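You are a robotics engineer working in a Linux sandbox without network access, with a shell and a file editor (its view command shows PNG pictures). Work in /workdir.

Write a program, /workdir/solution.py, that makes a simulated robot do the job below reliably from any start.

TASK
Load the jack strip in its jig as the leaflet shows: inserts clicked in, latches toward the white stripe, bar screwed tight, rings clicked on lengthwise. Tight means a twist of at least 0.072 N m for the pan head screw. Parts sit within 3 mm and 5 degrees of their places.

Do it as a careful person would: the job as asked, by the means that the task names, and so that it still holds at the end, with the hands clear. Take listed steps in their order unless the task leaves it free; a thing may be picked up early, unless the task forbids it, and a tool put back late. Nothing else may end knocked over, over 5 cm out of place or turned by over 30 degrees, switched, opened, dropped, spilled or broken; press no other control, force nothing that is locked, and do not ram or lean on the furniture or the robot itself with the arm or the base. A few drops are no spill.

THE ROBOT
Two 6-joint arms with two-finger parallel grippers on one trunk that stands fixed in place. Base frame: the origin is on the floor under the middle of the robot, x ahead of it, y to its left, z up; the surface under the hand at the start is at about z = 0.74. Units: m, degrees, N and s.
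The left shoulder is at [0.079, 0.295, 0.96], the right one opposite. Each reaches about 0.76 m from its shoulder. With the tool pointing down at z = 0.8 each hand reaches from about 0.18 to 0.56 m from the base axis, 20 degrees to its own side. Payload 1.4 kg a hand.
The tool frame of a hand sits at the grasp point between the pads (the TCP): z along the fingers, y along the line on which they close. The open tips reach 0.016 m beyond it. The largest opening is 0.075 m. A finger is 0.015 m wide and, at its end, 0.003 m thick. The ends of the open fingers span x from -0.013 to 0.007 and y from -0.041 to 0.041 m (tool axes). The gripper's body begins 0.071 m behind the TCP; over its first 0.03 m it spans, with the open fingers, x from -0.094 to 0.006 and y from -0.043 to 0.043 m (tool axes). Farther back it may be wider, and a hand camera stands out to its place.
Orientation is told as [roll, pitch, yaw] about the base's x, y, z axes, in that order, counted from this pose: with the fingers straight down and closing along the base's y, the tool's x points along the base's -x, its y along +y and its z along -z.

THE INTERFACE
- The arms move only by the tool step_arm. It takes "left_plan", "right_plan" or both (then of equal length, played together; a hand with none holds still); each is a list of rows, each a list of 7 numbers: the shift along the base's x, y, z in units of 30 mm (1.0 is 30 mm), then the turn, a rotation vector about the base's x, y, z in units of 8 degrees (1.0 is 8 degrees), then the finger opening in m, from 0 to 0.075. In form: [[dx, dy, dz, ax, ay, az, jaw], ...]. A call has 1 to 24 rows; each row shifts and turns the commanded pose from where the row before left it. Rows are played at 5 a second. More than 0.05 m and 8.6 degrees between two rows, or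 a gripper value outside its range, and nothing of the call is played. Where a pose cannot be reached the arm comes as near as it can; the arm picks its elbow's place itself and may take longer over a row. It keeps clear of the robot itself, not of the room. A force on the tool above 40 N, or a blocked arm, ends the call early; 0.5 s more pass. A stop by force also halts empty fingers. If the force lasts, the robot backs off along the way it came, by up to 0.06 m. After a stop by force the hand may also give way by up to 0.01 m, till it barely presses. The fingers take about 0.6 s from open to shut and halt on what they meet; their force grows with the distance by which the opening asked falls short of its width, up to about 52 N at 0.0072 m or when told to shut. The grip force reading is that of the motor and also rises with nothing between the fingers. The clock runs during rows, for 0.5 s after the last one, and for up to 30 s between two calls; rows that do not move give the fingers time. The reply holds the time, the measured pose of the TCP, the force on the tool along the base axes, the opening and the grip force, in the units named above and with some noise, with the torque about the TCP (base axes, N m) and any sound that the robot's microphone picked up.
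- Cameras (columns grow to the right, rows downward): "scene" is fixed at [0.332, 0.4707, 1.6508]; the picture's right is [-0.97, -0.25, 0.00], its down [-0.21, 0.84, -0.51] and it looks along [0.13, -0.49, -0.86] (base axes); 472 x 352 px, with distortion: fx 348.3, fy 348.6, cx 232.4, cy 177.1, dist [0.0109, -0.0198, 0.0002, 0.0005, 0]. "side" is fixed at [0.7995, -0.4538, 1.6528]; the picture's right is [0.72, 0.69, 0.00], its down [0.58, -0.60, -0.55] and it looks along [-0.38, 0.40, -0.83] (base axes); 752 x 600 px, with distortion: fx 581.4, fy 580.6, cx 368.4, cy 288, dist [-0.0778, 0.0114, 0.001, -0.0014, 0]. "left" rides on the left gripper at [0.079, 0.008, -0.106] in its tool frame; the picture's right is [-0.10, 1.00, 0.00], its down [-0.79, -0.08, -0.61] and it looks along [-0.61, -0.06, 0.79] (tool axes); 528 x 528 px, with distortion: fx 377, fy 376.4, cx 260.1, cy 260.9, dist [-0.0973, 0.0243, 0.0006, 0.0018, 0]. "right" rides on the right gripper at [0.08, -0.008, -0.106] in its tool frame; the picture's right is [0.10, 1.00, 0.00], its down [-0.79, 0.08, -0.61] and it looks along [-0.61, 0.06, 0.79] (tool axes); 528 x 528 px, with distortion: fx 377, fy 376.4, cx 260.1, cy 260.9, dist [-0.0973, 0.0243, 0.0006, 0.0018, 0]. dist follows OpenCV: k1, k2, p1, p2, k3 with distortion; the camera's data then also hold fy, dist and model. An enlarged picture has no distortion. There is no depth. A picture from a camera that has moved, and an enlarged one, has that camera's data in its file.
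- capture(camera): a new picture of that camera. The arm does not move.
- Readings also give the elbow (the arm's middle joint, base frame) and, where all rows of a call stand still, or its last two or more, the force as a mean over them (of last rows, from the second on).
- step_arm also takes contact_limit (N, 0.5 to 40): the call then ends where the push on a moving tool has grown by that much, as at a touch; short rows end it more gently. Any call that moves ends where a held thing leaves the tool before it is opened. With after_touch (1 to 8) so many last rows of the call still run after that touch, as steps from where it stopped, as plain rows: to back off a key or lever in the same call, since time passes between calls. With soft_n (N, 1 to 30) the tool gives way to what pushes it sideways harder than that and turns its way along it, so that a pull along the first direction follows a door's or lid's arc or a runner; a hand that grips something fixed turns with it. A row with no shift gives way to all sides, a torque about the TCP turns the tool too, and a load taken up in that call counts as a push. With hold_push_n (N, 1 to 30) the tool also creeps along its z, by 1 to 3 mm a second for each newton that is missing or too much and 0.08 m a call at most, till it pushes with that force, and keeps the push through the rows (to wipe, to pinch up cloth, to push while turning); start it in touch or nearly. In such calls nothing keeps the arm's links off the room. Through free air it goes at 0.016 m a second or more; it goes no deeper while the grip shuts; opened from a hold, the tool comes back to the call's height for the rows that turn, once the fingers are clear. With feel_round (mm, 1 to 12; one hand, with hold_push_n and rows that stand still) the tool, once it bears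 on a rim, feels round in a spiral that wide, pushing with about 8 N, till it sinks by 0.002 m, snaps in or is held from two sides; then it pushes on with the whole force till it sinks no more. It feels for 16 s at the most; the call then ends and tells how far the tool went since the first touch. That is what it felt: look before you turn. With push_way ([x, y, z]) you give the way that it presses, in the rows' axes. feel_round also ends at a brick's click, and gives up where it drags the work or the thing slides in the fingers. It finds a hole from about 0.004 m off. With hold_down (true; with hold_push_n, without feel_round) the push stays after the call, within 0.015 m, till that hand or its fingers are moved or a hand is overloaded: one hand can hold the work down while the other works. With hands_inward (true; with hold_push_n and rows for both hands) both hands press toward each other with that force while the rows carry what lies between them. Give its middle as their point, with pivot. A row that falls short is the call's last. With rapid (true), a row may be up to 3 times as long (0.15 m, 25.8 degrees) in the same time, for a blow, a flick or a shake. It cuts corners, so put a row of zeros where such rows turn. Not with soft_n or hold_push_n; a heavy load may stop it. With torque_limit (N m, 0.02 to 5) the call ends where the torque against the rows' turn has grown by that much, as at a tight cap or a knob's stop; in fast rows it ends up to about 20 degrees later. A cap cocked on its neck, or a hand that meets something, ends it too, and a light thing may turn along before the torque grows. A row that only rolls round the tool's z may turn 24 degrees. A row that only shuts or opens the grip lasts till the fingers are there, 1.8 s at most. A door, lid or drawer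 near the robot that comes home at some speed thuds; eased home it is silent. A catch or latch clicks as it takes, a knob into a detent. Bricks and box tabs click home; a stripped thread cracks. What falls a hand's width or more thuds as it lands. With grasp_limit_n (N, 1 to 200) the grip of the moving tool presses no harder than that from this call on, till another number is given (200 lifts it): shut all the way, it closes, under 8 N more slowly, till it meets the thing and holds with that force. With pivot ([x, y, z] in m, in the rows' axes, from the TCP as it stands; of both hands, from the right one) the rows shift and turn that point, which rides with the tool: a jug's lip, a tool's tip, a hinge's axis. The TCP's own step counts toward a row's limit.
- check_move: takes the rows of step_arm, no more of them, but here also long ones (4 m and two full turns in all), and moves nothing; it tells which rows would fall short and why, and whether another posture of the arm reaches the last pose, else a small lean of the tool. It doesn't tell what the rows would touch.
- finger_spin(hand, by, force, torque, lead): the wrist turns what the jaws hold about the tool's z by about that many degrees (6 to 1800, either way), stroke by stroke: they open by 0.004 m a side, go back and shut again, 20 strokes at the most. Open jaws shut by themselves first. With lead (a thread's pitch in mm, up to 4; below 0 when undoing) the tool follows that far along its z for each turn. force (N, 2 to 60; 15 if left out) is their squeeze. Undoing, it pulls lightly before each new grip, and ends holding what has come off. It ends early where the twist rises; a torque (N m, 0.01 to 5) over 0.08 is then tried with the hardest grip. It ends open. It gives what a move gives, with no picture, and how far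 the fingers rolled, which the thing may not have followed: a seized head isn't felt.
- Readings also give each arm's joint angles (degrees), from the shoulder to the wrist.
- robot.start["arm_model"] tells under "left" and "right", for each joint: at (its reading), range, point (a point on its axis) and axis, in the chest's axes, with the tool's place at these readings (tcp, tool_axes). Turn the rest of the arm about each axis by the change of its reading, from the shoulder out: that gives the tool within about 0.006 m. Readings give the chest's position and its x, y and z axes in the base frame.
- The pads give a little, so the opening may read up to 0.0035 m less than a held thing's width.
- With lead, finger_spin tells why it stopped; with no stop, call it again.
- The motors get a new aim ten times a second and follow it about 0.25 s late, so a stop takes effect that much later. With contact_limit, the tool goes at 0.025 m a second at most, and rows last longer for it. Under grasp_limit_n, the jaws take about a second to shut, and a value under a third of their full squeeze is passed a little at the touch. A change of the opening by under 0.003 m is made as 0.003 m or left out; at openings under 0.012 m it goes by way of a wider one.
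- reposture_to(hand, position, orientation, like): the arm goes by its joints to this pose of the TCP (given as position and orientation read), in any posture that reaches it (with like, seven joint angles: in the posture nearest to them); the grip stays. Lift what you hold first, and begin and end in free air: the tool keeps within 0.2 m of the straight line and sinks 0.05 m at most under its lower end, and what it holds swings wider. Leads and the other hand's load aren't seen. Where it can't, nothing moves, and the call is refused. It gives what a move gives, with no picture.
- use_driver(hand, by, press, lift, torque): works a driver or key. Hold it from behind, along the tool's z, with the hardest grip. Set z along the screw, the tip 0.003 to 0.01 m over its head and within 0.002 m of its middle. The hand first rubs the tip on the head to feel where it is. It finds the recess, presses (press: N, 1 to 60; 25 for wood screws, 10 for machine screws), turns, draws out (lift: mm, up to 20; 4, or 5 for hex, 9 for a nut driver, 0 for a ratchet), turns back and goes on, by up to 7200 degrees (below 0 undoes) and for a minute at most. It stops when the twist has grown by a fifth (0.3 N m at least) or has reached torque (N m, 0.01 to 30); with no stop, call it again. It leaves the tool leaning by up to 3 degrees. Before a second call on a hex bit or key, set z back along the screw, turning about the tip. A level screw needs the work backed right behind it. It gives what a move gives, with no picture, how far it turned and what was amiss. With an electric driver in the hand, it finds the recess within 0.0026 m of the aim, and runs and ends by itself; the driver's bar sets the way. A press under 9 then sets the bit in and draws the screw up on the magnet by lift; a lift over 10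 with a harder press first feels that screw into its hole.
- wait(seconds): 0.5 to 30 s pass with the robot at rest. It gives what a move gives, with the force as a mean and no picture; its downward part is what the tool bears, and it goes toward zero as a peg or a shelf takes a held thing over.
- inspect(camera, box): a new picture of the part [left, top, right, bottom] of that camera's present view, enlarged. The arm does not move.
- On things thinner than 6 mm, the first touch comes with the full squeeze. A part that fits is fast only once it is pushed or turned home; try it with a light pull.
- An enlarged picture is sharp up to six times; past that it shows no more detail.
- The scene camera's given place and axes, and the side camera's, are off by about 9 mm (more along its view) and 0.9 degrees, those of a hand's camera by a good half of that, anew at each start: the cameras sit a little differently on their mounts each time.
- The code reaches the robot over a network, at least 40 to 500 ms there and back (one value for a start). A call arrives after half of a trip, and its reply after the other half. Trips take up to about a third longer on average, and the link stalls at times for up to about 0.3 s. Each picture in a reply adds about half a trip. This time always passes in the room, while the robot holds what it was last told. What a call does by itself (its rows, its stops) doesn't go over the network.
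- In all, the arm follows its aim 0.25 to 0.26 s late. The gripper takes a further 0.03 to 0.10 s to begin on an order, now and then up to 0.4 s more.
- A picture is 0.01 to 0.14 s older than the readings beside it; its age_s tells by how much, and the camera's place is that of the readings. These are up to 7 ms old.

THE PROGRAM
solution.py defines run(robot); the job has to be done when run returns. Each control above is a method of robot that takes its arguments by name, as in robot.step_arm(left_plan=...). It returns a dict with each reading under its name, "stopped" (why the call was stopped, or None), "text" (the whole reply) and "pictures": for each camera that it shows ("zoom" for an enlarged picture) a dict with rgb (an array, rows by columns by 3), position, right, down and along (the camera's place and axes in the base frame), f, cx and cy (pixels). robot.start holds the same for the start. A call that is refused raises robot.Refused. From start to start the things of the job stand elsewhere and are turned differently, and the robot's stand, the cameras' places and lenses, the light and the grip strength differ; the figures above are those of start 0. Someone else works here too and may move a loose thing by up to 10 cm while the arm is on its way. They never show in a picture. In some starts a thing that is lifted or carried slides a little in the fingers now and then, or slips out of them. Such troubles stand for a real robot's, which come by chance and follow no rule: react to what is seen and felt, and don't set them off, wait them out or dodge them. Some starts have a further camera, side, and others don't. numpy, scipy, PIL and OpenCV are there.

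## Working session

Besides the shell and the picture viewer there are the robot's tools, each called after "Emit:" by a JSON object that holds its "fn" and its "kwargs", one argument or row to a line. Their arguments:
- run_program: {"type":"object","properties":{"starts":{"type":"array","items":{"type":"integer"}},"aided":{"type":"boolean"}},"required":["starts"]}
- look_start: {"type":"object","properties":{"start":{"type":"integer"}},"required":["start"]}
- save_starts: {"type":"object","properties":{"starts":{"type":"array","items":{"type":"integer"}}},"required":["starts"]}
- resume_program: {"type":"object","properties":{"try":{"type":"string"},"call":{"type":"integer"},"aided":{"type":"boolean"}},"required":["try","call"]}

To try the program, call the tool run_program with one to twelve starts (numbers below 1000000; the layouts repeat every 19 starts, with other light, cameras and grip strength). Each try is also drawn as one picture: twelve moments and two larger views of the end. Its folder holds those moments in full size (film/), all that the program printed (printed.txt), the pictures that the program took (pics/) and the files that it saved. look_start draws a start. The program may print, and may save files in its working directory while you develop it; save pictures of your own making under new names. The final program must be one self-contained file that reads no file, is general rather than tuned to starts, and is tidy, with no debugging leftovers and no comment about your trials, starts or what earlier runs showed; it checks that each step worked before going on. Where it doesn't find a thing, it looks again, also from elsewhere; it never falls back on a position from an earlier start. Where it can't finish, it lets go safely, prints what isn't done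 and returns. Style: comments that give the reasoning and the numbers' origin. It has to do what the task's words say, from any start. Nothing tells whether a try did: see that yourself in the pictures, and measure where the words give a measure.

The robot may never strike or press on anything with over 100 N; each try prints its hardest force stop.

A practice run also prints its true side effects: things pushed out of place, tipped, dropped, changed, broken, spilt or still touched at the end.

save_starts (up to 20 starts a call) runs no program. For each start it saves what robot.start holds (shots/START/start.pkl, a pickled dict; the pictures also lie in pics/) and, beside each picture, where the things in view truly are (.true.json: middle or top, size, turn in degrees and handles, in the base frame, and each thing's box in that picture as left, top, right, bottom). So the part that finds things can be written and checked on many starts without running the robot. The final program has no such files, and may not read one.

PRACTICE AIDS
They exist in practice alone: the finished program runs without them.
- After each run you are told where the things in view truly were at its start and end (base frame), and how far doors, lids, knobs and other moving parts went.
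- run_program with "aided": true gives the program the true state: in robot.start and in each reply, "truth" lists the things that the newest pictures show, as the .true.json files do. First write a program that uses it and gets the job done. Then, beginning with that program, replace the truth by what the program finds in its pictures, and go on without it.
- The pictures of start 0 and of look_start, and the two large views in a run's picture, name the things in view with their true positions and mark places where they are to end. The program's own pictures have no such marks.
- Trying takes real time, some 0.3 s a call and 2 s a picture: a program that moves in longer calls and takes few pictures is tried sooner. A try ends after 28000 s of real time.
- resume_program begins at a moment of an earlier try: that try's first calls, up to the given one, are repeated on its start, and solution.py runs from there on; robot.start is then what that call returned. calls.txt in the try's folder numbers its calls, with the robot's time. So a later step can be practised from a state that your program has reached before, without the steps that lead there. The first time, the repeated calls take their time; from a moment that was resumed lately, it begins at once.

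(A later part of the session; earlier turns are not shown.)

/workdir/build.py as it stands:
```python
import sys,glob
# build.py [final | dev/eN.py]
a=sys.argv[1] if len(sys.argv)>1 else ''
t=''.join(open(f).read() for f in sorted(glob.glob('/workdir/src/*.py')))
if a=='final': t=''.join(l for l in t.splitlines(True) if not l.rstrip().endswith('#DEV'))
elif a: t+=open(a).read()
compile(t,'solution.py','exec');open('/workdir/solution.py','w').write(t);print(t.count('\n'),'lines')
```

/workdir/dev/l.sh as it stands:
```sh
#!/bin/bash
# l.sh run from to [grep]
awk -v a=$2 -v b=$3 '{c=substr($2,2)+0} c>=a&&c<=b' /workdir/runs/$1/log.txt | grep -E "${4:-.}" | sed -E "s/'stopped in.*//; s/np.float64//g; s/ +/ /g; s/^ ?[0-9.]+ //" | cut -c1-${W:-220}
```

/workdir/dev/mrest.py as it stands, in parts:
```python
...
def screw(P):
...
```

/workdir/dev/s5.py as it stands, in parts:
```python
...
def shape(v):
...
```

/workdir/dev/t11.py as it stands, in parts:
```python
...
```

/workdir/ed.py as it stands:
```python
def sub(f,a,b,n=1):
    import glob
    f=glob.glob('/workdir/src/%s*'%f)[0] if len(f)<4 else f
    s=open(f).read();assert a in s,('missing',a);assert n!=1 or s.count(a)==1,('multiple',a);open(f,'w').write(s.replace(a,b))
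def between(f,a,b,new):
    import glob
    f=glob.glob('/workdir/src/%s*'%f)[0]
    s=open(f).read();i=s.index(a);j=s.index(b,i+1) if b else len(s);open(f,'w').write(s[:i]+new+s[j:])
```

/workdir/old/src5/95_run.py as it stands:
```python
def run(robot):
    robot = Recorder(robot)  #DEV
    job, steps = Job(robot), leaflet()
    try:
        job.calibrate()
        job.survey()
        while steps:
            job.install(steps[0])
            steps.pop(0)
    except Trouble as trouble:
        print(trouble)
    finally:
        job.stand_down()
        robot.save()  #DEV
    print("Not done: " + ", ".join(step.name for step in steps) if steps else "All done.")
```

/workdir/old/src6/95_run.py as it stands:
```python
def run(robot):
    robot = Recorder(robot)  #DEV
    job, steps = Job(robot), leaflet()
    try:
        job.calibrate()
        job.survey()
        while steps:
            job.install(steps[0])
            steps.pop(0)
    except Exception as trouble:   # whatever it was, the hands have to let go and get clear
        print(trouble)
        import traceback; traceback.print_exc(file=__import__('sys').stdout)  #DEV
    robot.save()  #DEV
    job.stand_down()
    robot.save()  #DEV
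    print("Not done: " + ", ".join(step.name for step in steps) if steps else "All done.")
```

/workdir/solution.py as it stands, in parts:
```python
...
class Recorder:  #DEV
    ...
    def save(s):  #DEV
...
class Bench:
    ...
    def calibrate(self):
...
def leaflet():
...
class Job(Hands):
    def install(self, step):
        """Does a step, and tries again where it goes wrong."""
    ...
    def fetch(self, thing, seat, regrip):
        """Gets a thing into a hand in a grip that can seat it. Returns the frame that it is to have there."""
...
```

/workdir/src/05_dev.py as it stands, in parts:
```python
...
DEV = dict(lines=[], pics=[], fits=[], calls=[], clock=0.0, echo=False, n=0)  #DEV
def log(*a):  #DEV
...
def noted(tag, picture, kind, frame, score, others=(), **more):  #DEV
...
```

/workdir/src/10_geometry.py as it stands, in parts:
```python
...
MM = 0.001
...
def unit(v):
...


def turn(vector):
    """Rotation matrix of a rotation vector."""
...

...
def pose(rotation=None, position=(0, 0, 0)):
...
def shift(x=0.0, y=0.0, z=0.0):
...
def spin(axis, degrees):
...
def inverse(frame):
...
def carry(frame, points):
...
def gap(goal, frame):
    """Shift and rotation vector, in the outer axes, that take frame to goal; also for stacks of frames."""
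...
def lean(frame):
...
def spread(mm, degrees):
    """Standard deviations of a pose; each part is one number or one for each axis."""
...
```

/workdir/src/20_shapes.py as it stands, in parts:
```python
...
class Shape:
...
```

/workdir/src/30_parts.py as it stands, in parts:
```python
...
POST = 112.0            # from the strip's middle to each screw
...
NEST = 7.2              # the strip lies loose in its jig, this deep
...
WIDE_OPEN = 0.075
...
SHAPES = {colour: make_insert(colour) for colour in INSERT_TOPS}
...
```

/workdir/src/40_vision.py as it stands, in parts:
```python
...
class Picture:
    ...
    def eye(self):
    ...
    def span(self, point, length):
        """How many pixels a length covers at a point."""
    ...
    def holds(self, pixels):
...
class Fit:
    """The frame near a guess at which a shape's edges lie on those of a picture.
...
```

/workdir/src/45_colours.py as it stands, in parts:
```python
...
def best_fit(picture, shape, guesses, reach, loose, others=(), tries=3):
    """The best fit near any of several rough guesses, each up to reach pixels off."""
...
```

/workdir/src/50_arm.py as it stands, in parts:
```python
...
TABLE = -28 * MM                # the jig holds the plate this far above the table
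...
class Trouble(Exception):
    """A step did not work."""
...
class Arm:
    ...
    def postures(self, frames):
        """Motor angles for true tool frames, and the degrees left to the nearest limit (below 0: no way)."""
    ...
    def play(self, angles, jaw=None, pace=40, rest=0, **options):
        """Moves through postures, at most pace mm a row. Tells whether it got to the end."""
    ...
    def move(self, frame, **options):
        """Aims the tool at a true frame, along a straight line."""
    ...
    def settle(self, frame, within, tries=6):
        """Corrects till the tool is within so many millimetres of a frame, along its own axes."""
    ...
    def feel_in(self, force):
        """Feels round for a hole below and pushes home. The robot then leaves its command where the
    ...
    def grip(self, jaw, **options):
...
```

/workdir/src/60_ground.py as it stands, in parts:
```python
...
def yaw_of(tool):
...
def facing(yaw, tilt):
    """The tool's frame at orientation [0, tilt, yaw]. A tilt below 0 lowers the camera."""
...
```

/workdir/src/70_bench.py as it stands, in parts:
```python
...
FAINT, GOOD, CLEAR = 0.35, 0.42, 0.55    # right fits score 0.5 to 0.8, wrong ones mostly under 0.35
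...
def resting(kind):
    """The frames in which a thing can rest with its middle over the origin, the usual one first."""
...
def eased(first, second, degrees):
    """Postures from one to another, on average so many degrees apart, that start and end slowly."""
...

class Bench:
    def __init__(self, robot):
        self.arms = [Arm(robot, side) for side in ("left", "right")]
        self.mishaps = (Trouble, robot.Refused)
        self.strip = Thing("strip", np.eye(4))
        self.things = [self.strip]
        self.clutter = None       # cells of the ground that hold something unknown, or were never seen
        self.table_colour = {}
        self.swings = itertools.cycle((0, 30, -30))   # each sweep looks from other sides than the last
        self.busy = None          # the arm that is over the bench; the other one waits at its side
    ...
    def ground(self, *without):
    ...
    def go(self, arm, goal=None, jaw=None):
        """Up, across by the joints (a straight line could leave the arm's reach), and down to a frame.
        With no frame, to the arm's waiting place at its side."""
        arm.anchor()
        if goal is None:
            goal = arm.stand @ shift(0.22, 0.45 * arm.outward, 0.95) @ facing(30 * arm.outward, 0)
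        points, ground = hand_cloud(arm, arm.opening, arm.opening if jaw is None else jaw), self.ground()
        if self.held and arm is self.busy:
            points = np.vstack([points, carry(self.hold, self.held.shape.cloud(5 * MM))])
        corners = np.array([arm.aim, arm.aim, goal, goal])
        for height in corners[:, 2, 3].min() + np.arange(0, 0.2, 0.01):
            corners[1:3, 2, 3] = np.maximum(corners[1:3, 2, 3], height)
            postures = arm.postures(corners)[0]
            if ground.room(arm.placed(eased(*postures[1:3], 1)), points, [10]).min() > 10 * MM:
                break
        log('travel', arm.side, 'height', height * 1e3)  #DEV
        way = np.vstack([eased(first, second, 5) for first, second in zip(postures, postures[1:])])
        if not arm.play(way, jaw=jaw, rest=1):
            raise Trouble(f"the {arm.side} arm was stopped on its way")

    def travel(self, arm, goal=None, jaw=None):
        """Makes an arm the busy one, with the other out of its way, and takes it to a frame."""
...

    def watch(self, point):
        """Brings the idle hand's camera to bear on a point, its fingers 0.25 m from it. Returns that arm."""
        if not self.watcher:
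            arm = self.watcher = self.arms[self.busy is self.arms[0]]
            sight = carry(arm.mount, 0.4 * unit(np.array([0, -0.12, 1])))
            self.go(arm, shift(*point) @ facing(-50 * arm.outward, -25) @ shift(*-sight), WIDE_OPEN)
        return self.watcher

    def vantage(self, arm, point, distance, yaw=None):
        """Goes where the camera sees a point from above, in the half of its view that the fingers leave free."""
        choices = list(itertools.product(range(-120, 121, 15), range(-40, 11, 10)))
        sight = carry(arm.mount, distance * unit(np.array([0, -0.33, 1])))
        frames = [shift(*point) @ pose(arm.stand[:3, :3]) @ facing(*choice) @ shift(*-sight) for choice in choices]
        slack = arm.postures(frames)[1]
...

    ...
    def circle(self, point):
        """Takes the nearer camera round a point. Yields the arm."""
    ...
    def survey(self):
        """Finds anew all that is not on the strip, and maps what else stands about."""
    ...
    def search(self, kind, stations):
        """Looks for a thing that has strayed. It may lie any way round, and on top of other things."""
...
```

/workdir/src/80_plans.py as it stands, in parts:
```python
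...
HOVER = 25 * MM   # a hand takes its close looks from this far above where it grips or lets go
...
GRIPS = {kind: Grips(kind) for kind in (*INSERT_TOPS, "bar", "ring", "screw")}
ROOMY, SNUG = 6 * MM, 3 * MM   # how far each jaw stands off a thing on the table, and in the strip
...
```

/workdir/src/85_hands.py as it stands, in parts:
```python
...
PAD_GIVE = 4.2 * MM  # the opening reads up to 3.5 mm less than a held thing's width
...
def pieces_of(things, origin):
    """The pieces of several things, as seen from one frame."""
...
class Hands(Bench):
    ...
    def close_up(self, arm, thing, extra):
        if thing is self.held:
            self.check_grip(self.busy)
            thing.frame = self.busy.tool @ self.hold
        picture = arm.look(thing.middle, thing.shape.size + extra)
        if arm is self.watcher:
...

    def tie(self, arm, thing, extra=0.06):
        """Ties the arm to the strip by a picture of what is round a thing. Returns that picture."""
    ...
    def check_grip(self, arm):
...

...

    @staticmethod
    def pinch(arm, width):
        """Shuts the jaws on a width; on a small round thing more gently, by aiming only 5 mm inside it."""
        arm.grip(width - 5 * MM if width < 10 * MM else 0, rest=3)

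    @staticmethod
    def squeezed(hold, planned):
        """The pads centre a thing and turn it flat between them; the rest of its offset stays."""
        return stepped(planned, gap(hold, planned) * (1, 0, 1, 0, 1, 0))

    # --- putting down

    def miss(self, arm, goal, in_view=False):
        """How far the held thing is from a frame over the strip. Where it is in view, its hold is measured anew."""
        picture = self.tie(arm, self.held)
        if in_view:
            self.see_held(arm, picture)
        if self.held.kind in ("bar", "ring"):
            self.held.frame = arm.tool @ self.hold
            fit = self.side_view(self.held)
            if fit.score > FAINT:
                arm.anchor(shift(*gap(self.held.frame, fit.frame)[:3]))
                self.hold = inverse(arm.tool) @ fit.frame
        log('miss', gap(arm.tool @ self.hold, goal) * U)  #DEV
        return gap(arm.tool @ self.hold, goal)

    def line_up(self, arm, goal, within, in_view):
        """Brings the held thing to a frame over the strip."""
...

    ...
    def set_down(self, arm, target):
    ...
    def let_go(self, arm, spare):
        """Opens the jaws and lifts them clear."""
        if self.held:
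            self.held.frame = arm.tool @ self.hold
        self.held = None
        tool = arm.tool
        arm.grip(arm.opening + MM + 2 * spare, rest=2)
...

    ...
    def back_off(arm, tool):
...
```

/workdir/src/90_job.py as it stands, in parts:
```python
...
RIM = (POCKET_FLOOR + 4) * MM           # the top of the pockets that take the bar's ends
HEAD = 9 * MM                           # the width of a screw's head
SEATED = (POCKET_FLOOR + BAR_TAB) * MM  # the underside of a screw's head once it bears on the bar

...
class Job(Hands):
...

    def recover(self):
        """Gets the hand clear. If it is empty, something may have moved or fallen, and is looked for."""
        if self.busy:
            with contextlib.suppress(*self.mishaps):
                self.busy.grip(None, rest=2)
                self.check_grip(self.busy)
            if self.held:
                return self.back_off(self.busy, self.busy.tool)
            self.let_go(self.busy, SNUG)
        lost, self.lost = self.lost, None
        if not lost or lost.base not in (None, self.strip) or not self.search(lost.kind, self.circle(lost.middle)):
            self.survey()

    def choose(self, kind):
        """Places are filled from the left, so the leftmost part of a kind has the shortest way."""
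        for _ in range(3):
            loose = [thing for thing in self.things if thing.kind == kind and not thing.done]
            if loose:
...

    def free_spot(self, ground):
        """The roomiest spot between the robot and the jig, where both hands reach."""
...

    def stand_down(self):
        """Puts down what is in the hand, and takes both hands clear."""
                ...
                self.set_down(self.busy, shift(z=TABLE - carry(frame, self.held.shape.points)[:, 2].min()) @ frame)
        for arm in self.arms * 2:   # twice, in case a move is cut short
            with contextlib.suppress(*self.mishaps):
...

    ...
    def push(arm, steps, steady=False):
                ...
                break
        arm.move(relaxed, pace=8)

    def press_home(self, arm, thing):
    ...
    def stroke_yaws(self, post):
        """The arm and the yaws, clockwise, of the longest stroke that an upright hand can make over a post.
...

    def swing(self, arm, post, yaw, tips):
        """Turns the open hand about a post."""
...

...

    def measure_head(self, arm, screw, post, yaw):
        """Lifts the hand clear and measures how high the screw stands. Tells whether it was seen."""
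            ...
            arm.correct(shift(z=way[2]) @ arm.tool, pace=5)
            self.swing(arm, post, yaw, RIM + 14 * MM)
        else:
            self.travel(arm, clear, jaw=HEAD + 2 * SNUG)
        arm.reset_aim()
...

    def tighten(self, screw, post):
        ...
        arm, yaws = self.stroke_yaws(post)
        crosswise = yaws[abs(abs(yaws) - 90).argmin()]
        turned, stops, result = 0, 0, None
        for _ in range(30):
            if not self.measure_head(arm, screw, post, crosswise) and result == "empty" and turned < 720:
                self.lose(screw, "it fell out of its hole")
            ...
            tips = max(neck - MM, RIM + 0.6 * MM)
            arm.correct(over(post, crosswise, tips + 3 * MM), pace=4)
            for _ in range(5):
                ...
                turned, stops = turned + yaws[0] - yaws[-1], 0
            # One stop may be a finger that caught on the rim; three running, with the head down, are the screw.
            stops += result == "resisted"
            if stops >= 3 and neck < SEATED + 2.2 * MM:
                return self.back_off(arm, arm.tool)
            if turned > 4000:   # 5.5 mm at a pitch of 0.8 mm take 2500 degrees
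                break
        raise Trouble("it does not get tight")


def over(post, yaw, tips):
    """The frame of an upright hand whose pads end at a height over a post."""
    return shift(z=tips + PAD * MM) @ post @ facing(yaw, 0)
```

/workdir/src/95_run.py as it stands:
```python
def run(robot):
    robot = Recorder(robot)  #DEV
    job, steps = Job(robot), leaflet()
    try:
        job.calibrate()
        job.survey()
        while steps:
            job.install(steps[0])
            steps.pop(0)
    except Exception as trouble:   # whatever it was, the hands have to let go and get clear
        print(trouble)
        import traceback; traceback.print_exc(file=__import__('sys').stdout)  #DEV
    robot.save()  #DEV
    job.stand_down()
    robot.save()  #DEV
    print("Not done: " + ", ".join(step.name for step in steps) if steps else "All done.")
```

```bash
cd /workdir/dev && cat w.py | head -60; cat > j2.py <<'E'
import sys,pickle,glob,numpy as np
np.set_printoptions(suppress=True,precision=1,linewidth=200)
for d in sorted(glob.glob('/workdir/runs/'+sys.argv[1])):
    D=pickle.load(open(d+'/dev.pkl','rb'));C=D['calls']
    for side in ('left','right'):
        idx=[i for i,(n,k,r) in enumerate(C) if 'torque_limit' in k and side+'_plan' in k and not r['stopped']][:25]
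        if not idx: continue
        a=np.array([C[i-1][2][side+'_joint angles'] for i in idx]);b=np.array([C[i][2][side+'_joint angles'] for i in idx])
        F=np.array([C[j][2][side+'_contact_force'] for i in idx for j in (i+1,i+2,i+3)])
        print(d[-2:],side[0],'start',np.median(a,0)[[1,3,4]],'end',np.median(b,0)[[1,3,4]],'sd end',b.std(0)[[1,3,4]],'rows',len(C[idx[0]][1][side+'_plan']),'F sd',F.std(0))
E
python3 j2.py '021*'
```

```text
import os;os.environ["OMP_NUM_THREADS"]="1";os.environ["OPENBLAS_NUM_THREADS"]="1"
import sys,glob
for f in sorted(glob.glob('/workdir/src/*.py')): exec(compile(open(f).read(),f,'exec'))
def start(s): return pickle.load(open(f'/workdir/shots/{s}/start.pkl','rb'))
def grid(ims,cols=2,out='/workdir/pics/m.png'):
    ims=list(ims)
    while len(ims)%cols: ims.append(np.zeros_like(ims[0]))
    cv2.imwrite(out,np.vstack([np.hstack(ims[i:i+cols]) for i in range(0,len(ims),cols)]))
def overlay(pic,things,k=1,others=(),spacing=3,text='',gamma=.8):
    im=cv2.resize((255*(pic.rgb[:,:,::-1]/255)**gamma).astype(np.uint8),None,fx=k,fy=k,interpolation=cv2.INTER_CUBIC if k>1 else cv2.INTER_AREA)
    for i,(s,T) in enumerate(things):
        o=Outline(pic,s,T,[t for j,t in enumerate(things) if j!=i]+list(others),spacing=spacing/k)
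        for p,b in zip(o.pixels,o.border):
            q=np.round((p+.5)*k-.5).astype(int); im[q[1],q[0]]=(255,0,255) if b else (255,255,0)
    im=np.ascontiguousarray(im[::-1,::-1]);cv2.putText(im,text,(3,14),0,.5,(0,255,255),1);return im
class Run:
    def __init__(s,name):
        s.dir=glob.glob(f'/workdir/runs/{name}')[0];s.D=pickle.load(open(s.dir+'/dev.pkl','rb'));s.fits=s.D['fits']
        s.files=sorted(glob.glob(s.dir+'/pics/*_zoom.png'),key=lambda f:int(os.path.basename(f).split('_')[0]))
        s.zooms=[i+1 for i,c in enumerate(s.D['calls']) if c[0]=='inspect']
    def rgb(s,call): return cv2.imread(s.files[s.zooms.index(call)])[:,:,::-1].copy()
    def pic(s,n,blind=True):
        p=s.D['pics'][n];q=Picture(dict(p['data'],rgb=s.rgb(p['call'])),p['camera'],[(make_hand(p['opening']),p['tool'])] if blind else []);q.number=n;q.tool=p['tool'];q.opening=p['opening'];return q
    def draw(s,f,k=.7): return overlay(s.pic(f['pic'],f['kind']!='fingers'),[(SHAPES[f['kind']],f['frame'])],k,[(SHAPES[a],b) for a,b in f['others']],text='%s p%d %s %.2f'%(f['tag'],f['pic'],f['kind'],f['score']))
47 l start [50.3 67.8 62.9] end [68.1 34.  78.9] sd end [0.4 0.9 0.6] rows 14 F sd [5.  1.7 0.7]
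47 r start [66.5 37.5 76.9] end [50.6 67.8 62.5] sd end [0.2 0.5 0.5] rows 13 F sd [5.7 1.8 1.1]
48 l start [50.3 68.  63.4] end [68.4 33.5 79.5] sd end [0.5 0.9 0.6] rows 14 F sd [4.7 1.7 0.8]
48 r start [63.  43.8 71.1] end [47.2 73.5 57.4] sd end [0.1 0.3 0.3] rows 15 F sd [6.3 2.2 1.8]
49 l start [51.8 65.1 65.2] end [67.7 35.1 78.9] sd end [0.5 1.  0.6] rows 12 F sd [5.2 1.8 0.9]
49 r start [58.1 52.9 63.8] end [44.7 77.7 52.9] sd end [0.2 0.3 0.3] rows 14 F sd [6.2 2.  1.4]
50 l start [48.  71.4 59.2] end [63.5 42.5 72.4] sd end [0.3 0.6 0.4] rows 14 F sd [5.8 2.  0.8]
50 r start [62.2 45.3 70.1] end [47.5 72.9 57.5] sd end [0.2 0.4 0.4] rows 14 F sd [7.  2.6 1.2]
51 l start [47.7 72.1 58.7] end [64.2 41.  73. ] sd end [0.3 0.5 0.4] rows 15 F sd [5.8 2.2 0.8]
51 r start [61.6 46.3 69.1] end [47.2 73.4 56.9] sd end [0.2 0.3 0.3] rows 14 F sd [6.2 2.2 1.3]
52 l start [49.  70.1 60.7] end [67.2 35.7 76.7] sd end [0.5 1.1 0.7] rows 15 F sd [5.7 1.9 1. ]
52 r start [63.3 43.5 71.7] end [48.1 71.9 58.5] sd end [0.2 0.4 0.4] rows 14 F sd [6.1 2.1 1. ]
53 l start [50.6 67.4 63.8] end [67.2 35.9 78.4] sd end [0.4 0.8 0.6] rows 13 F sd [5.5 1.7 0.8]
53 r start [64.6 40.8 73.8] end [48.8 70.8 59.6] sd end [0.1 0.3 0.3] rows 14 F sd [6.9 2.3 1.2]
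54 l start [48.9 70.4 60.5] end [64.8 40.2 74.4] sd end [0.3 0.6 0.5] rows 14 F sd [4.7 1.4 0.7]
54 r start [66.8 37.  76.6] end [50.  68.8 61.7] sd end [0.2 0.4 0.4] rows 14 F sd [6.  2.2 1.1]
55 l start [47.5 72.9 58. ] end [62.4 45.1 70.5] sd end [0.3 0.6 0.5] rows 14 F sd [6.1 1.8 1. ]
55 r start [66.  38.2 75.8] end [49.7 69.1 61.3] sd end [0.1 0.3 0.3] rows 14 F sd [6.6 2.3 0.9]
57 l start [50.  68.4 62.3] end [66.9 36.2 77. ] sd end [0.4 0.8 0.6] rows 14 F sd [6.  1.9 0.8]
57 r start [63.7 42.5 72.2] end [48.2 71.6 58.6] sd end [0.1 0.3 0.3] rows 14 F sd [6.4 2.3 1.2]
58 l start [54.6 59.8 70. ] end [66.6 36.2 81.2] sd end [1.  1.8 1. ] rows 9 F sd [5.  1.8 3.7]
```

```bash
cd /workdir/dev; W=170 ./l.sh 021_start47 84 330 "mv|over|jack strip" | grep -B3 -A4 "snap" | head -70
```

```text
c193 over [-0.11 -0.04 5.03 -0.04 0.04 -0.11]
c194 mv r 2 [ -2.8 -29.2 29.4] lag [ 0.1 -0.6 7.7 -0. -0. 0.5] F [ 0.9 -0.5 10.6] T [-0.02, 0.03, -0.01] jaw 15.30 52.80 
c195 over [-0.11 -0.04 4.52 -0.03 0.03 -0.19]
c196 mv r 4 [ -3.2 -29.4 25. ] lag [ 0. -0.8 7.9 -0. -0. 0.4] F [-4.1 -2.6 11. ] T [-0.01, 0.02, 0.05] jaw 15.30 52.70 ['heard: snap']
c197 mv r 1 [ -2.7 -29.8 26. ] lag [ 0.5 -1.2 3.9 0.1 -0. 0.4] F [-2.3 -1.6 5.8] T [-0.04, 0.0, 0.05] jaw 15.30 53.30 
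c198 mv r 3 [ -2.6 -29.7 26.9] lag [ 0.6 -1.1 4.8 0.1 -0. 0.4] F [1.2 0.3 1.3] T [0.0, 0.0, 0.0] jaw 22.40 0.10 
c199 mv r 1 [ -3. -29. 25.1] lag [ 0.2 -0.4 0.9 0.1 -0. 0.2] F [-8.3 -4.9 0.5] T [-0.02, 0.0, 0.04] jaw 22.40 0.00 
c200 mv r 4 [ -3.5 -28.8 46. ] lag [-0.4 0.2 -3.1 0.1 0.1 0.1] F [-4.1 -2.5 -1.8] T [0.0, -0.05, 0.08] jaw 22.40 0.00 
--
c232 mv l 4 [ 0.7 -2.3 37.6] lag [ 0.6 1.2 1.6 -0.3 0.2 -0.2] F [-10.3 6.6 1.5] T [-0.03, 0.01, -0.02] jaw 20.00 53.20 
c233 mv l 11 [ 1.6 -0.4 32.6] lag [ 1.4 3.1 -3.4 -0.7 0.2 0.3] F [-7. 4.1 10.6] T [0.02, -0.01, 0.09] jaw 20.00 53.40 {'hold_push_n': 28, 'push_way': [0, 0, -1], 'feel_ro
c235 mv l 4 [-1. -3. 30.8] lag [-0.9 -0.9 8.2 -0.2 0.4 -0.1] F [ 1.1 0.8 16.5] T [0.01, 0.06, 0.0] jaw 20.00 53.10 
c236 mv l 4 [-0.9 -2.8 28.3] lag [-0.7 -0.8 10.7 -0.3 0.6 -0.1] F [-1.8 1.4 20.9] T [0.04, -0.03, -0.06] jaw 20.00 52.70 ['heard: snap']
c237 mv l 2 [-0.7 -3.1 30.9] lag [-0.6 -1. 3.3 -0.2 0.4 -0.1] F [ 3.6 -0.8 9.3] T [-0.06, 0.1, 0.03] jaw 20.00 52.90 
c238 mv l 3 [-0.4 -0.6 26. ] lag [-0.4 1.5 -1.5 0.3 0.1 0.2] F [-0.3 0.8 1.8] T [-0.02, 0.08, 0.01] jaw 27.00 0.10 
c239 mv l 2 [ 1.4 -2.2 33.3] lag [ 1.6 1.4 -2.1 0.5 -0.3 -0.1] F [-7.8 4.6 0.6] T [-0.02, 0.0, 0.04] jaw 27.00 0.00 
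c240 mv l 3 [-1.2 -2. 49.7] lag [-0. 2.1 -7.2 0.9 -0.3 -0.3] F [ 0.3 0.2 -3. ] T [-0.04, -0.04, -0.03] jaw 27.00 0.10 
--
c278 over [ 0.01 -1.09 5.5 0.08 1.19 -0.25]
c279 mv r 4 [ 0.8 60.7 34.7] lag [-0.3 -4.5 1.6 -0.5 0.9 -0.7] F [ 2.7 -1.3 4.5] T [-0.03, 0.04, -0.02] jaw 20.00 52.70 
c280 mv r 11 [ 0.6 61.7 30. ] lag [-0.5 -3.5 -3.1 -1.4 1.2 -0.8] F [ 4.5 -1.8 11.9] T [-0.26, -0.01, 0.05] jaw 20.00 52.80 {'hold_push_n': 28, 'push_way': [0, 0, -1], 'fe
c282 mv r 4 [ 0.5 61. 28.3] lag [-0.1 -0.4 8.6 0.2 0.3 0. ] F [-2.7 -6.2 15.9] T [-0.21, -0.04, 0.06] jaw 20.00 52.70 ['heard: snap']
c283 mv r 1 [ 0.6 61.2 29.3] lag [ 0. -0.2 4.6 0.2 0.3 0. ] F [ -9. -10.5 9.5] T [-0.09, 0.01, 0.02] jaw 20.00 53.20 
c284 mv r 3 [ 3.6 67.4 24.1] lag [ 3. 5.9 -0.6 0.9 -0.7 0.4] F [-3.2 -2.4 1.1] T [-0.08, 0.07, -0.06] jaw 27.00 0.00 
c285 mv r 3 [ 2.5 64.3 29.4] lag [ 3.9 8. -3.5 1.2 -1.2 0.8] F [ 8.3 4.9 -0.5] T [-0.03, 0.01, 0.0] jaw 27.00 0.00 
c286 mv r 4 [ 1.4 62.3 52.7] lag [ 3.7 8.1 -4.1 1.4 -1.3 0.9] F [-6.1 -2.3 -1.3] T [0.06, -0.05, -0.04] jaw 27.00 0.00 
```

```bash
cd /workdir && cat > /tmp/p1.py <<'E'
import sys; sys.path.insert(0,'/workdir')
from ed import *
# 1. travel
sub('70','''        if self.held and arm is self.busy:
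            points = np.vstack''','''        laden = self.held and arm is self.busy
        if laden:
            points = np.vstack''')
sub('70','''points, [10]).min() > 10 * MM:
                break''','''points, [10]).min() > 20 * MM:
                break''')
sub('70','''        way = np.vstack([eased(first, second, 5) for first, second in zip(postures, postures[1:])])
        if not arm.play(way, jaw=jaw, rest=1):''','''        # The arm follows late, and would cut each corner by a centimetre if it did not pause there.
        way = np.vstack([[*eased(first, second, 5), second] for first, second in zip(postures, postures[1:])])
        if not arm.play(way, jaw=jaw, pace=25 if laden else 40):''')
between('70','    def watch(self, point):','    def vantage(','''    def watch(self, point):
        """Brings the idle hand's camera to bear on a point. Returns that arm."""
        if not self.watcher:
            self.watcher = self.arms[self.busy is self.arms[0]]
            self.go(self.watcher, side_on(self.watcher, point), WIDE_OPEN)
        return self.watcher

''')
sub('70','''class Bench:
''','''def side_on(arm, point):
    """The tool's frame in which the camera sees a point from the arm's side, with the fingers 0.25 m from it."""
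    sight = carry(arm.mount, 0.4 * unit(np.array([0, -0.12, 1])))
    return shift(*point) @ facing(-50 * arm.outward, -25) @ shift(*-sight)


class Bench:
''')
sub('85','''        if thing is self.held:
            self.check_grip(self.busy)
            thing.frame = self.busy.tool @ self.hold
''','''        if self.held:
            self.check_grip(self.busy)
            self.held.frame = self.busy.tool @ self.hold
''')
# 3. push
sub('90','''        arm.move(relaxed, pace=8)
''','''        # A hand that eased off all the way would lift the strip by the part that has just latched.
        arm.move(shift(z=min(gap(arm.tool, relaxed)[2] - MM, 0)) @ relaxed, pace=8)
''')
# 2. strokes
between('90','    def swing(self','    def measure_head(','''    @staticmethod
    def swing(arm, post, yaw, tips, dip=0, **options):
        """Turns the upright hand about a post. On its way it aims lower by dip."""
        yaws = np.degrees(eased(*np.radians([[yaw_of(arm.tool)], [yaw]]), 5))[:, 0]
        way = [over(post, between, tips - dip) for between in yaws] + [over(post, yaw, tips)]
        return arm.play(arm.postures(way)[0], pace=20, **options)

    def stroke(self, arm, post, yaws, tips, jaw, twist):
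        """Turns the open hand back, pinches the head with the pads' ends at a height, turns it clockwise till
        it resists with a twist, and opens again. Returns "turned", "resisted", "empty" or "failed"."""
        if not self.swing(arm, post, yaws[0], tips + 2.5 * MM, jaw=AJAR):
            return "failed"
        start = over(post, yaws[0], tips)
        arm.settle(start, (2, 1.5, 0.6), 5)
        miss = gap(arm.tool, start)[:3]
        log('stroke', gap(arm.tool, start) * U, tips * 1e3)  #DEV
        if np.linalg.norm(miss) > 3.5 * MM:
            return "failed"
        smooth = arm.grip(jaw, rest=3)
        if arm.opening > HEAD - PAD_GIVE:   # it bears down a little, since a hand that wobbles up lifts the strip
            smooth &= self.swing(arm, post, yaws[-1], tips + min(miss[2], 0), 2 * MM, torque_limit=twist)
        log('turned', gap(arm.tool, over(post, yaws[-1], tips)) * U)  #DEV
        gripped, resisted = arm.opening > HEAD - PAD_GIVE, "torque" in (arm.reply["stopped"] or "")
        smooth &= arm.grip(AJAR, rest=2)
        return "empty" if not gripped else "resisted" if resisted else "turned" if smooth else "failed"

''')
sub('90','self.swing(arm, post, yaw, RIM + 14 * MM)','self.swing(arm, post, yaw, RIM + 14 * MM, jaw=AJAR)')
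sub('90','self.travel(arm, clear, jaw=HEAD + 2 * SNUG)','self.travel(arm, clear, jaw=AJAR)')
sub('90','''SEATED = (''','''AJAR = HEAD + 2 * SNUG                  # the opening between two grips on it
SEATED = (''')
between('90','            # One stop may be a finger','            if turned > 4000','''            # One stop may be a finger that caught on the rim; three running, with the head down, are the screw.
            stops += result == "resisted"
            if stops >= 3 or result in ("empty", "failed"):
                self.back_off(arm, arm.tool)
                if self.reseat_strip():
                    stops = 0
            if stops >= 3 and neck < SEATED + 2.2 * MM:
                return
''')
# 4. reseat
between('90','    def recover(self):','    def choose(','''    def recover(self):
        """Gets the hand clear and sees to the strip. If the hand is empty, something may have moved or fallen."""
        if self.busy:
            with contextlib.suppress(*self.mishaps):
                self.busy.grip(None, rest=2)
                self.check_grip(self.busy)
            if self.held:
                self.back_off(self.busy, self.busy.tool)
            else:
                self.let_go(self.busy, SNUG)
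        if not self.reseat_strip() and self.held:
            return
        lost, self.lost = self.lost, None
        if not lost or lost.base not in (None, self.strip) or not self.search(lost.kind, self.circle(lost.middle)):
            self.survey()

''')
between('90','    def stand_down(self):','        for arm in self.arms * 2','''    def put_aside(self):
        """Frees the hand of what it holds."""
        if self.held:
            rests = [rest @ alike for rest in resting(self.held.kind) for alike in GRIPS[self.held.kind].alike]
            tools = [rest @ inverse(self.hold) for rest in rests]
            tool = min(tools, key=lambda tool: tool[2, 2])
            if lean(tool) < 135:   # the hand can't lay it flat, so it is stood on its end
                tool = facing(0, 0)
            frame = self.free_spot(self.ground()) @ spin(Z, -yaw_of(tool)) @ pose(tool[:3, :3]) @ self.hold
            self.set_down(self.busy, shift(z=TABLE - carry(frame, self.held.shape.points)[:, 2].min()) @ frame)

    def stand_down(self):
        """Puts down what is in the hand, and takes both hands clear."""
        with contextlib.suppress(*self.mishaps):
            self.put_aside()
''')
sub('90','''        raise Trouble("it does not get tight")
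''','''        raise Trouble("it does not get tight")

    # --- the strip

    def see_strip(self):
        """The strip's frame in its jig: down in the nest, or on the nest's rim with one end, one side or both."""
        arm, home, up = self.busy or self.arms[0], np.eye(4), shift(z=NEST / 2 * MM)
        perches = [home, up @ up] + [up @ pose(turn(s * NEST / lever * axis))
                                     for axis, lever in ((X, 240), (Y, 44)) for s in (-1, 1)]
        mounted = [thing for thing in self.things if thing.base is self.strip]
        loaded, others = Shape(SHAPES["plate"].pieces + pieces_of(mounted, home)), self.others(self.strip, *mounted)
        self.travel(arm, side_on(arm, home[:3, 3]))
        picture = self.tie(arm, self.strip, -0.06)
        jig = best_fit(picture, SHAPES["jig"], [home], picture.span(home[:3, 3], 8 * MM), spread(4, 0.3),
                       others + [(loaded, home)]).frame
        fit = max((Fit(picture, loaded, jig @ perch, spread((2, 2, 0.3), (0.1, 1, 1)), others + [(SHAPES["jig"], jig)],
                       (16, 8, 4)) for perch in perches), key=lambda fit: fit.score)
        noted('perch', picture, 'plate', fit.frame, fit.score, mounted + others, inside=str(gap(inverse(jig) @ fit.frame, home) * U))  #DEV
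        return inverse(jig) @ fit.frame if fit.score > GOOD else home

    def reseat_strip(self):
        """A hand that catches on the loose strip may lift it out of its nest. It is then taken by a post and
        set back. Tells whether it had to be."""
        for attempt in range(6):
            strip = self.see_strip()
            posts = [shift(0, s * POST * MM) for s in (-1, 1)]
            strays = [gap(strip @ shift(z=RIM) @ post, shift(z=RIM) @ post)[:3] for post in posts]
            post, stray = max(zip(posts, strays), key=lambda pair: pair[1][2])
            if stray[2] < 2.5 * MM:   # on the rim, a post stands at least half the nest's depth too high
                return attempt > 0
            log('RESEAT', post[1, 3], stray * 1e3)  #DEV
            self.put_aside()
            arm, yaws = self.stroke_yaws(post)
            tool = over(post, crosswise(yaws), RIM - 10 * MM)
            self.travel(arm, shift(*stray + HOVER * Z) @ tool, jaw=0.045)
            arm.settle(shift(*stray) @ tool, 1.5)
            arm.grip(0, rest=3)
            arm.settle(shift(z=(NEST + 1) * MM) @ tool, (1, 1, 2))
            arm.feel_in(10)
            self.let_go(arm, ROOMY)
        raise Trouble("the strip will not go back into its jig")
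''')
sub('90','''def over(post, yaw, tips):''','''def crosswise(yaws):
    """The yaw at which the jaws close most nearly across the strip."""
    return yaws[abs(abs(yaws) - 90).argmin()]


def over(post, yaw, tips):''')
sub('90','''        crosswise = yaws[abs(abs(yaws) - 90).argmin()]
        turned''','''        turned''')
sub('90','post, crosswise) and','post, crosswise(yaws)) and')
sub('90','over(post, crosswise, tips','over(post, crosswise(yaws), tips')
E
python3 /tmp/p1.py && python3 build.py && sed -n 1,132p src/20_shapes.py | grep -n "size\|middle" ; cd dev; python3 t11.py 47:w 48:r 50:w 53:r
```

```text
2153 lines
26:        self.middle = (points.min(0) + points.max(0)) / 2
27:        self.radius = np.linalg.norm(points - self.middle, axis=1).max()
57:        self.middle = self.points.mean(0)
58:        self.radius = np.linalg.norm(self.points - self.middle, axis=1).max()
73:        self.middles = np.array([piece.middle for piece in pieces])
75:        self.middle = (self.points.min(0) + self.points.max(0)) / 2
76:        self.size = np.ptp(self.points, axis=0).max()
88:        to_middles = self.middles - origin
90:        passing = (to_middles @ rays.T) ** 2 > ((to_middles ** 2).sum(1) - self.radii ** 2)[:, None]
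47:w 251 10 jig 0.42 [0.67 0.55 0.58 0.47 0.6  0.57] [ 0.12 -0.59  0.15  0.04  0.08  0.19] 2.2s
48:r 405 14 jig 0.62 [0.6  0.44 0.38 0.49 0.39 0.24] [-0.07 -0.67 -0.25  0.07 -0.13  0.13] 2.5s
50:w 273 10 jig 0.47 [0.22 0.26 0.24 0.23 0.22 0.21] [-2.92  0.81  7.22  0.02  0.45 -0.05] 1.9s
53:r 429 14 jig 0.62 [0.59 0.44 0.38 0.47 0.51 0.25] [-0.17 -0.61 -0.34 -0.03 -0.46  0.19] 2.4s
```

```bash
cd /workdir && cat > /tmp/p2.py <<'E'
import sys; sys.path.insert(0,'/workdir')
from ed import *
sub('90','arm.settle(shift(z=(NEST + 1) * MM) @ tool, (1, 1, 2))','arm.settle(shift(z=stray[2] + MM) @ tool, (1, 1, 2))')
open('/workdir/src/95_run.py','w').write('''def run(robot):
    robot = Recorder(robot)  #DEV
    job = Job(robot)
    undone = [step.name for step in leaflet()] + ["the last check that the strip lies in its jig"]
    try:
        job.calibrate()
        job.survey()
        for step in leaflet():
            job.install(step)
            undone.pop(0)
        job.reseat_strip()
        undone.pop(0)
    except Exception as trouble:   # whatever it was, the hands have to let go and get clear
        print(trouble)
        import traceback; traceback.print_exc(file=__import__('sys').stdout)  #DEV
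    robot.save()  #DEV
    job.stand_down()
    robot.save()  #DEV
    print("Not done: " + ", ".join(undone) if undone else "All done.")
''')
E
python3 /tmp/p2.py; cat > dev/e21.py <<'E'
def run(robot):
    robot = Recorder(robot); job = Job(robot)
    S = leaflet()
    def step(name): return next(s for s in S if s.name.endswith(name))
    def spoil(s, dx, dy, dz, roll):
        log('STEP spoil', s, dx, dy, dz, roll)
        post = shift(0, s * POST * MM); arm, yaws = job.stroke_yaws(post)
        tool = over(post, crosswise(yaws), RIM - 10 * MM)
        job.travel(arm, shift(z=HOVER) @ tool, jaw=0.045); arm.settle(tool, 1.5); arm.grip(0, rest=3)
        arm.settle(shift(z=11 * MM) @ tool, 2)
        arm.settle(shift(dx * MM, dy * MM, 11 * MM) @ spin(Y, roll) @ tool, 1.5)
        arm.settle(shift(dx * MM, dy * MM, dz * MM) @ spin(Y, roll) @ tool, 1.5, 2)
        job.let_go(arm, ROOMY)
        log('STEP spoiled')
    try:
        job.calibrate(); job.survey()
        print('seated:', job.reseat_strip())
        spoil(1, -4, 0, 7, 0); print(1, job.reseat_strip())
        job.install(step('port 1'))
        spoil(-1, 0, -4, 7, 0); print(2, job.reseat_strip())
        spoil(-1, -6, 0, 4, 10)
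        job.fetch(job.choose('blue'), step('port 4').seat, False); job.recover()
        job.install(step('port 4'))
        job.install(step('bar'))
        job.install(step('left screw'))
        spoil(1, -3, 3, 7, 0); print(3, job.reseat_strip())
        job.install(step('right screw'))
    except Exception as trouble:
        import traceback; traceback.print_exc(file=__import__('sys').stdout)
    robot.save(); job.stand_down(); robot.save()
E
python3 build.py dev/e21.py
```

```text
2186 lines
```

Emit:
{"fn": "run_program", "kwargs": {
  "starts": [58,56,48,50],
  "aided": true
}}

```text
start 58: the program ran to its end; ended at 1665 s after 699 calls; force stops 3, the hardest at 45 N; side effects: none; picture: runs/022_start58/film.png
truly, at the start (base frame, m): cable support bar middle [0.518, 0.201, 0.746], turned 3.0 degrees; blue data jack middle [0.475, 0.277, 0.755], turned -111.0 degrees; yellow phone jack middle [0.374, -0.161, 0.755], turned -98.0 degrees; white coax coupler middle [0.403, 0.245, 0.757], turned -115.0 degrees; blue data jack middle [0.411, -0.19, 0.755], turned 4.0 degrees; green fiber coupler middle [0.415, -0.238, 0.756], turned -100.0 degrees; red alarm jack middle [0.516, 0.27, 0.755], turned 59.0 degrees; blue data jack middle [0.517, 0.343, 0.755], turned -114.0 degrees; white coax coupler middle [0.419, -0.14, 0.757], turned -69.0 degrees; yellow phone jack middle [0.511, -0.232, 0.755], turned 4.0 degrees; green fiber coupler middle [0.627, -0.174, 0.756], turned -97.0 degrees; pan head screw middle [0.6, 0.36, 0.757], turned -90.0 degrees; orange cable ring middle [0.6, -0.245, 0.762], turned 0.0 degrees; orange cable ring middle [0.6, -0.295, 0.762], turned 0.0 degrees; cross screwdriver middle [0.527, -0.436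, 0.755], turned 23.0 degrees
truly, at the end (base frame, m): cable support bar middle [0.518, 0.201, 0.746], turned 3.0 degrees; blue data jack middle [0.506, 0.086, 0.777], turned -90.0 degrees; yellow phone jack middle [0.374, -0.161, 0.755], turned -98.0 degrees; white coax coupler middle [0.403, 0.245, 0.757], turned -115.0 degrees; blue data jack middle [0.411, -0.19, 0.755], turned 4.0 degrees; green fiber coupler middle [0.415, -0.238, 0.756], turned -100.0 degrees; red alarm jack middle [0.516, 0.27, 0.755], turned 59.0 degrees; blue data jack middle [0.508, 0.06, 0.779], turned -90.0 degrees; white coax coupler middle [0.419, -0.14, 0.757], turned -69.0 degrees; yellow phone jack middle [0.511, -0.232, 0.755], turned 4.0 degrees; green fiber coupler middle [0.627, -0.174, 0.756], turned -97.0 degrees; pan head screw middle [0.6, 0.36, 0.757], turned -90.0 degrees; orange cable ring middle [0.6, -0.245, 0.762], turned 0.0 degrees; orange cable ring middle [0.6, -0.295, 0.762], turned 0.0 degrees; cross screwdriver middle [0.527, -0.436, 0.755], turned 23.0 degrees
seated: False
1 True
the blue insert in port 1: the left arm was stopped on its way
the blue insert in port 1: it is not where it was let go
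the blue insert in port 1: it landed on something
the blue insert in port 1: it landed on something
the blue insert in port 1: it landed on something
the blue insert in port 1: it landed on something
the blue insert in port 1: it landed on something
the blue insert in port 1: it landed on something
the blue insert in port 1: it landed on something
Traceback (most recent call last):
  File "solution.py", line 2176, in run
    spoil(-1, 0, -4, 7, 0); print(2, job.reseat_strip())
                                     ~~~~~~~~~~~~~~~~^^
  File "solution.py", line 2125, in reseat_strip
    raise Trouble("the strip will not go back into its jig")
<run_path>.Trouble: the strip will not go back into its jig

start 56: the program ran to its end; ended at 558 s after 210 calls; force stops 0; side effects: none; picture: runs/022_start56/film.png
truly, at the start (base frame, m): cable support bar middle [0.489, 0.23, 0.746], turned -6.0 degrees; blue data jack middle [0.429, 0.294, 0.755], turned -100.0 degrees; yellow phone jack middle [0.534, -0.227, 0.755], turned -104.0 degrees; white coax coupler middle [0.541, 0.352, 0.757], turned -83.0 degrees; blue data jack middle [0.354, -0.261, 0.755], turned 11.0 degrees; green fiber coupler middle [0.398, -0.317, 0.756], turned -112.0 degrees; red alarm jack middle [0.482, 0.279, 0.755], turned 94.0 degrees; blue data jack middle [0.548, 0.28, 0.755], turned -111.0 degrees; white coax coupler middle [0.583, -0.132, 0.757], turned -105.0 degrees; yellow phone jack middle [0.49, -0.316, 0.755], turned -12.0 degrees; green fiber coupler middle [0.549, -0.302, 0.756], turned -91.0 degrees; pan head screw middle [0.6, 0.36, 0.757], turned -90.0 degrees; orange cable ring middle [0.6, -0.245, 0.762], turned 0.0 degrees; pan head screw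 middle [0.6, 0.31, 0.757], turned -90.0 degrees; orange cable ring middle [0.6, -0.295, 0.762], turned 0.0 degrees; cross screwdriver middle [0.603, -0.429, 0.755], turned -3.0 degrees
truly, at the end (base frame, m): cable support bar middle [0.489, 0.23, 0.746], turned -6.0 degrees; blue data jack middle [0.429, 0.294, 0.755], turned -100.0 degrees; yellow phone jack middle [0.534, -0.227, 0.755], turned -104.0 degrees; white coax coupler middle [0.541, 0.352, 0.757], turned -83.0 degrees; blue data jack middle [0.354, -0.261, 0.755], turned 11.0 degrees; green fiber coupler middle [0.398, -0.317, 0.756], turned -112.0 degrees; red alarm jack middle [0.482, 0.279, 0.755], turned 94.0 degrees; blue data jack middle [0.548, 0.28, 0.755], turned -111.0 degrees; white coax coupler middle [0.583, -0.132, 0.757], turned -105.0 degrees; yellow phone jack middle [0.49, -0.316, 0.755], turned -12.0 degrees; green fiber coupler middle [0.549, -0.302, 0.756], turned -91.0 degrees; pan head screw middle [0.6, 0.36, 0.757], turned -90.0 degrees; orange cable ring middle [0.6, -0.245, 0.762], turned 0.0 degrees; pan head screw middle [0.6, 0.31, 0.757], turned -90.0 degrees; orange cable ring middle [0.6, -0.295, 0.762], turned 0.0 degrees; cross screwdriver middle [0.603, -0.429, 0.755], turned -3.0 degrees
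seated: False
Traceback (most recent call last):
  File "solution.py", line 2174, in run
    spoil(1, -4, 0, 7, 0); print(1, job.reseat_strip())
                                    ~~~~~~~~~~~~~~~~^^
  File "solution.py", line 2125, in reseat_strip
    raise Trouble("the strip will not go back into its jig")
<run_path>.Trouble: the strip will not go back into its jig

start 48: the program ran to its end; ended at 552 s after 199 calls; force stops 0; side effects: none; picture: runs/022_start48/film.png
truly, at the start (base frame, m): cable support bar middle [0.564, 0.213, 0.746], turned 2.0 degrees; blue data jack middle [0.481, 0.255, 0.755], turned -120.0 degrees; yellow phone jack middle [0.373, -0.193, 0.755], turned -69.0 degrees; white coax coupler middle [0.425, 0.336, 0.757], turned -53.0 degrees; blue data jack middle [0.478, -0.209, 0.755], turned 37.0 degrees; green fiber coupler middle [0.347, -0.276, 0.756], turned -101.0 degrees; red alarm jack middle [0.547, 0.302, 0.755], turned 85.0 degrees; blue data jack middle [0.49, 0.299, 0.755], turned -143.0 degrees; white coax coupler middle [0.42, -0.147, 0.757], turned -73.0 degrees; yellow phone jack middle [0.54, -0.346, 0.755], turned 9.0 degrees; green fiber coupler middle [0.412, -0.313, 0.756], turned -58.0 degrees; pan head screw middle [0.6, 0.36, 0.757], turned -90.0 degrees; orange cable ring middle [0.6, -0.245, 0.762], turned 0.0 degrees; orange cable ring middle [0.6, -0.295, 0.762], turned 0.0 degrees
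truly, at the end (base frame, m): cable support bar middle [0.564, 0.213, 0.746], turned 2.0 degrees; blue data jack middle [0.481, 0.255, 0.755], turned -120.0 degrees; yellow phone jack middle [0.373, -0.193, 0.755], turned -69.0 degrees; white coax coupler middle [0.425, 0.336, 0.757], turned -53.0 degrees; blue data jack middle [0.478, -0.209, 0.755], turned 37.0 degrees; green fiber coupler middle [0.347, -0.276, 0.756], turned -101.0 degrees; red alarm jack middle [0.547, 0.302, 0.755], turned 85.0 degrees; blue data jack middle [0.49, 0.299, 0.755], turned -143.0 degrees; white coax coupler middle [0.42, -0.147, 0.757], turned -73.0 degrees; yellow phone jack middle [0.54, -0.346, 0.755], turned 9.0 degrees; green fiber coupler middle [0.412, -0.313, 0.756], turned -58.0 degrees; pan head screw middle [0.6, 0.36, 0.757], turned -90.0 degrees; orange cable ring middle [0.6, -0.245, 0.762], turned 0.0 degrees; orange cable ring middle [0.6, -0.295, 0.762], turned 0.0 degrees
seated: False
Traceback (most recent call last):
  File "solution.py", line 2174, in run
    spoil(1, -4, 0, 7, 0); print(1, job.reseat_strip())
                                    ~~~~~~~~~~~~~~~~^^
  File "solution.py", line 2125, in reseat_strip
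    raise Trouble("the strip will not go back into its jig")
<run_path>.Trouble: the strip will not go back into its jig

start 50: the program ran to its end; ended at 875 s after 353 calls; force stops 0; side effects: none; picture: runs/022_start50/film.png
truly, at the start (base frame, m): cable support bar middle [0.544, 0.203, 0.746], turned 1.0 degrees; blue data jack middle [0.484, 0.265, 0.755], turned -71.0 degrees; yellow phone jack middle [0.401, -0.169, 0.755], turned -45.0 degrees; white coax coupler middle [0.538, 0.377, 0.757], turned -73.0 degrees; blue data jack middle [0.521, -0.244, 0.755], turned 24.0 degrees; green fiber coupler middle [0.428, -0.336, 0.756], turned -68.0 degrees; red alarm jack middle [0.426, 0.272, 0.755], turned 70.0 degrees; blue data jack middle [0.427, 0.335, 0.755], turned -153.0 degrees; white coax coupler middle [0.436, -0.265, 0.757], turned -98.0 degrees; yellow phone jack middle [0.557, -0.31, 0.755], turned -21.0 degrees; green fiber coupler middle [0.423, -0.222, 0.756], turned -93.0 degrees; pan head screw middle [0.6, 0.36, 0.757], turned -90.0 degrees; orange cable ring middle [0.6, -0.245, 0.762], turned 0.0 degrees; orange cable ring middle [0.6, -0.295, 0.762], turned 0.0 degrees; cross screwdriver middle [0.436, -0.444, 0.755], turned 2.0 degrees
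truly, at the end (base frame, m): cable support bar middle [0.544, 0.203, 0.746], turned 1.0 degrees; blue data jack middle [0.351, 0.003, 0.755], turned 0.0 degrees; yellow phone jack middle [0.401, -0.169, 0.755], turned -45.0 degrees; white coax coupler middle [0.538, 0.377, 0.757], turned -73.0 degrees; blue data jack middle [0.521, -0.244, 0.755], turned 24.0 degrees; green fiber coupler middle [0.428, -0.336, 0.756], turned -68.0 degrees; red alarm jack middle [0.426, 0.272, 0.755], turned 70.0 degrees; blue data jack middle [0.505, 0.088, 0.782], turned -90.0 degrees; white coax coupler middle [0.436, -0.265, 0.757], turned -98.0 degrees; yellow phone jack middle [0.557, -0.31, 0.755], turned -21.0 degrees; green fiber coupler middle [0.423, -0.222, 0.756], turned -93.0 degrees; pan head screw middle [0.6, 0.36, 0.757], turned -90.0 degrees; orange cable ring middle [0.6, -0.245, 0.762], turned 0.0 degrees; orange cable ring middle [0.6, -0.295, 0.762], turned 0.0 degrees; cross screwdriver middle [0.436, -0.444, 0.755], turned 2.0 degrees
seated: False
1 False
2 True
Traceback (most recent call last):
  File "solution.py", line 2178, in run
    job.fetch(job.choose('blue'), step('port 4').seat, False); job.recover()
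                                                               ~~~~~~~~~~~^^
  File "solution.py", line 1847, in recover
    if not self.reseat_strip() and self.held:
           ~~~~~~~~~~~~~~~~~^^
  File "solution.py", line 2125, in reseat_strip
    raise Trouble("the strip will not go back into its jig")
<run_path>.Trouble: the strip will not go back into its jig
```

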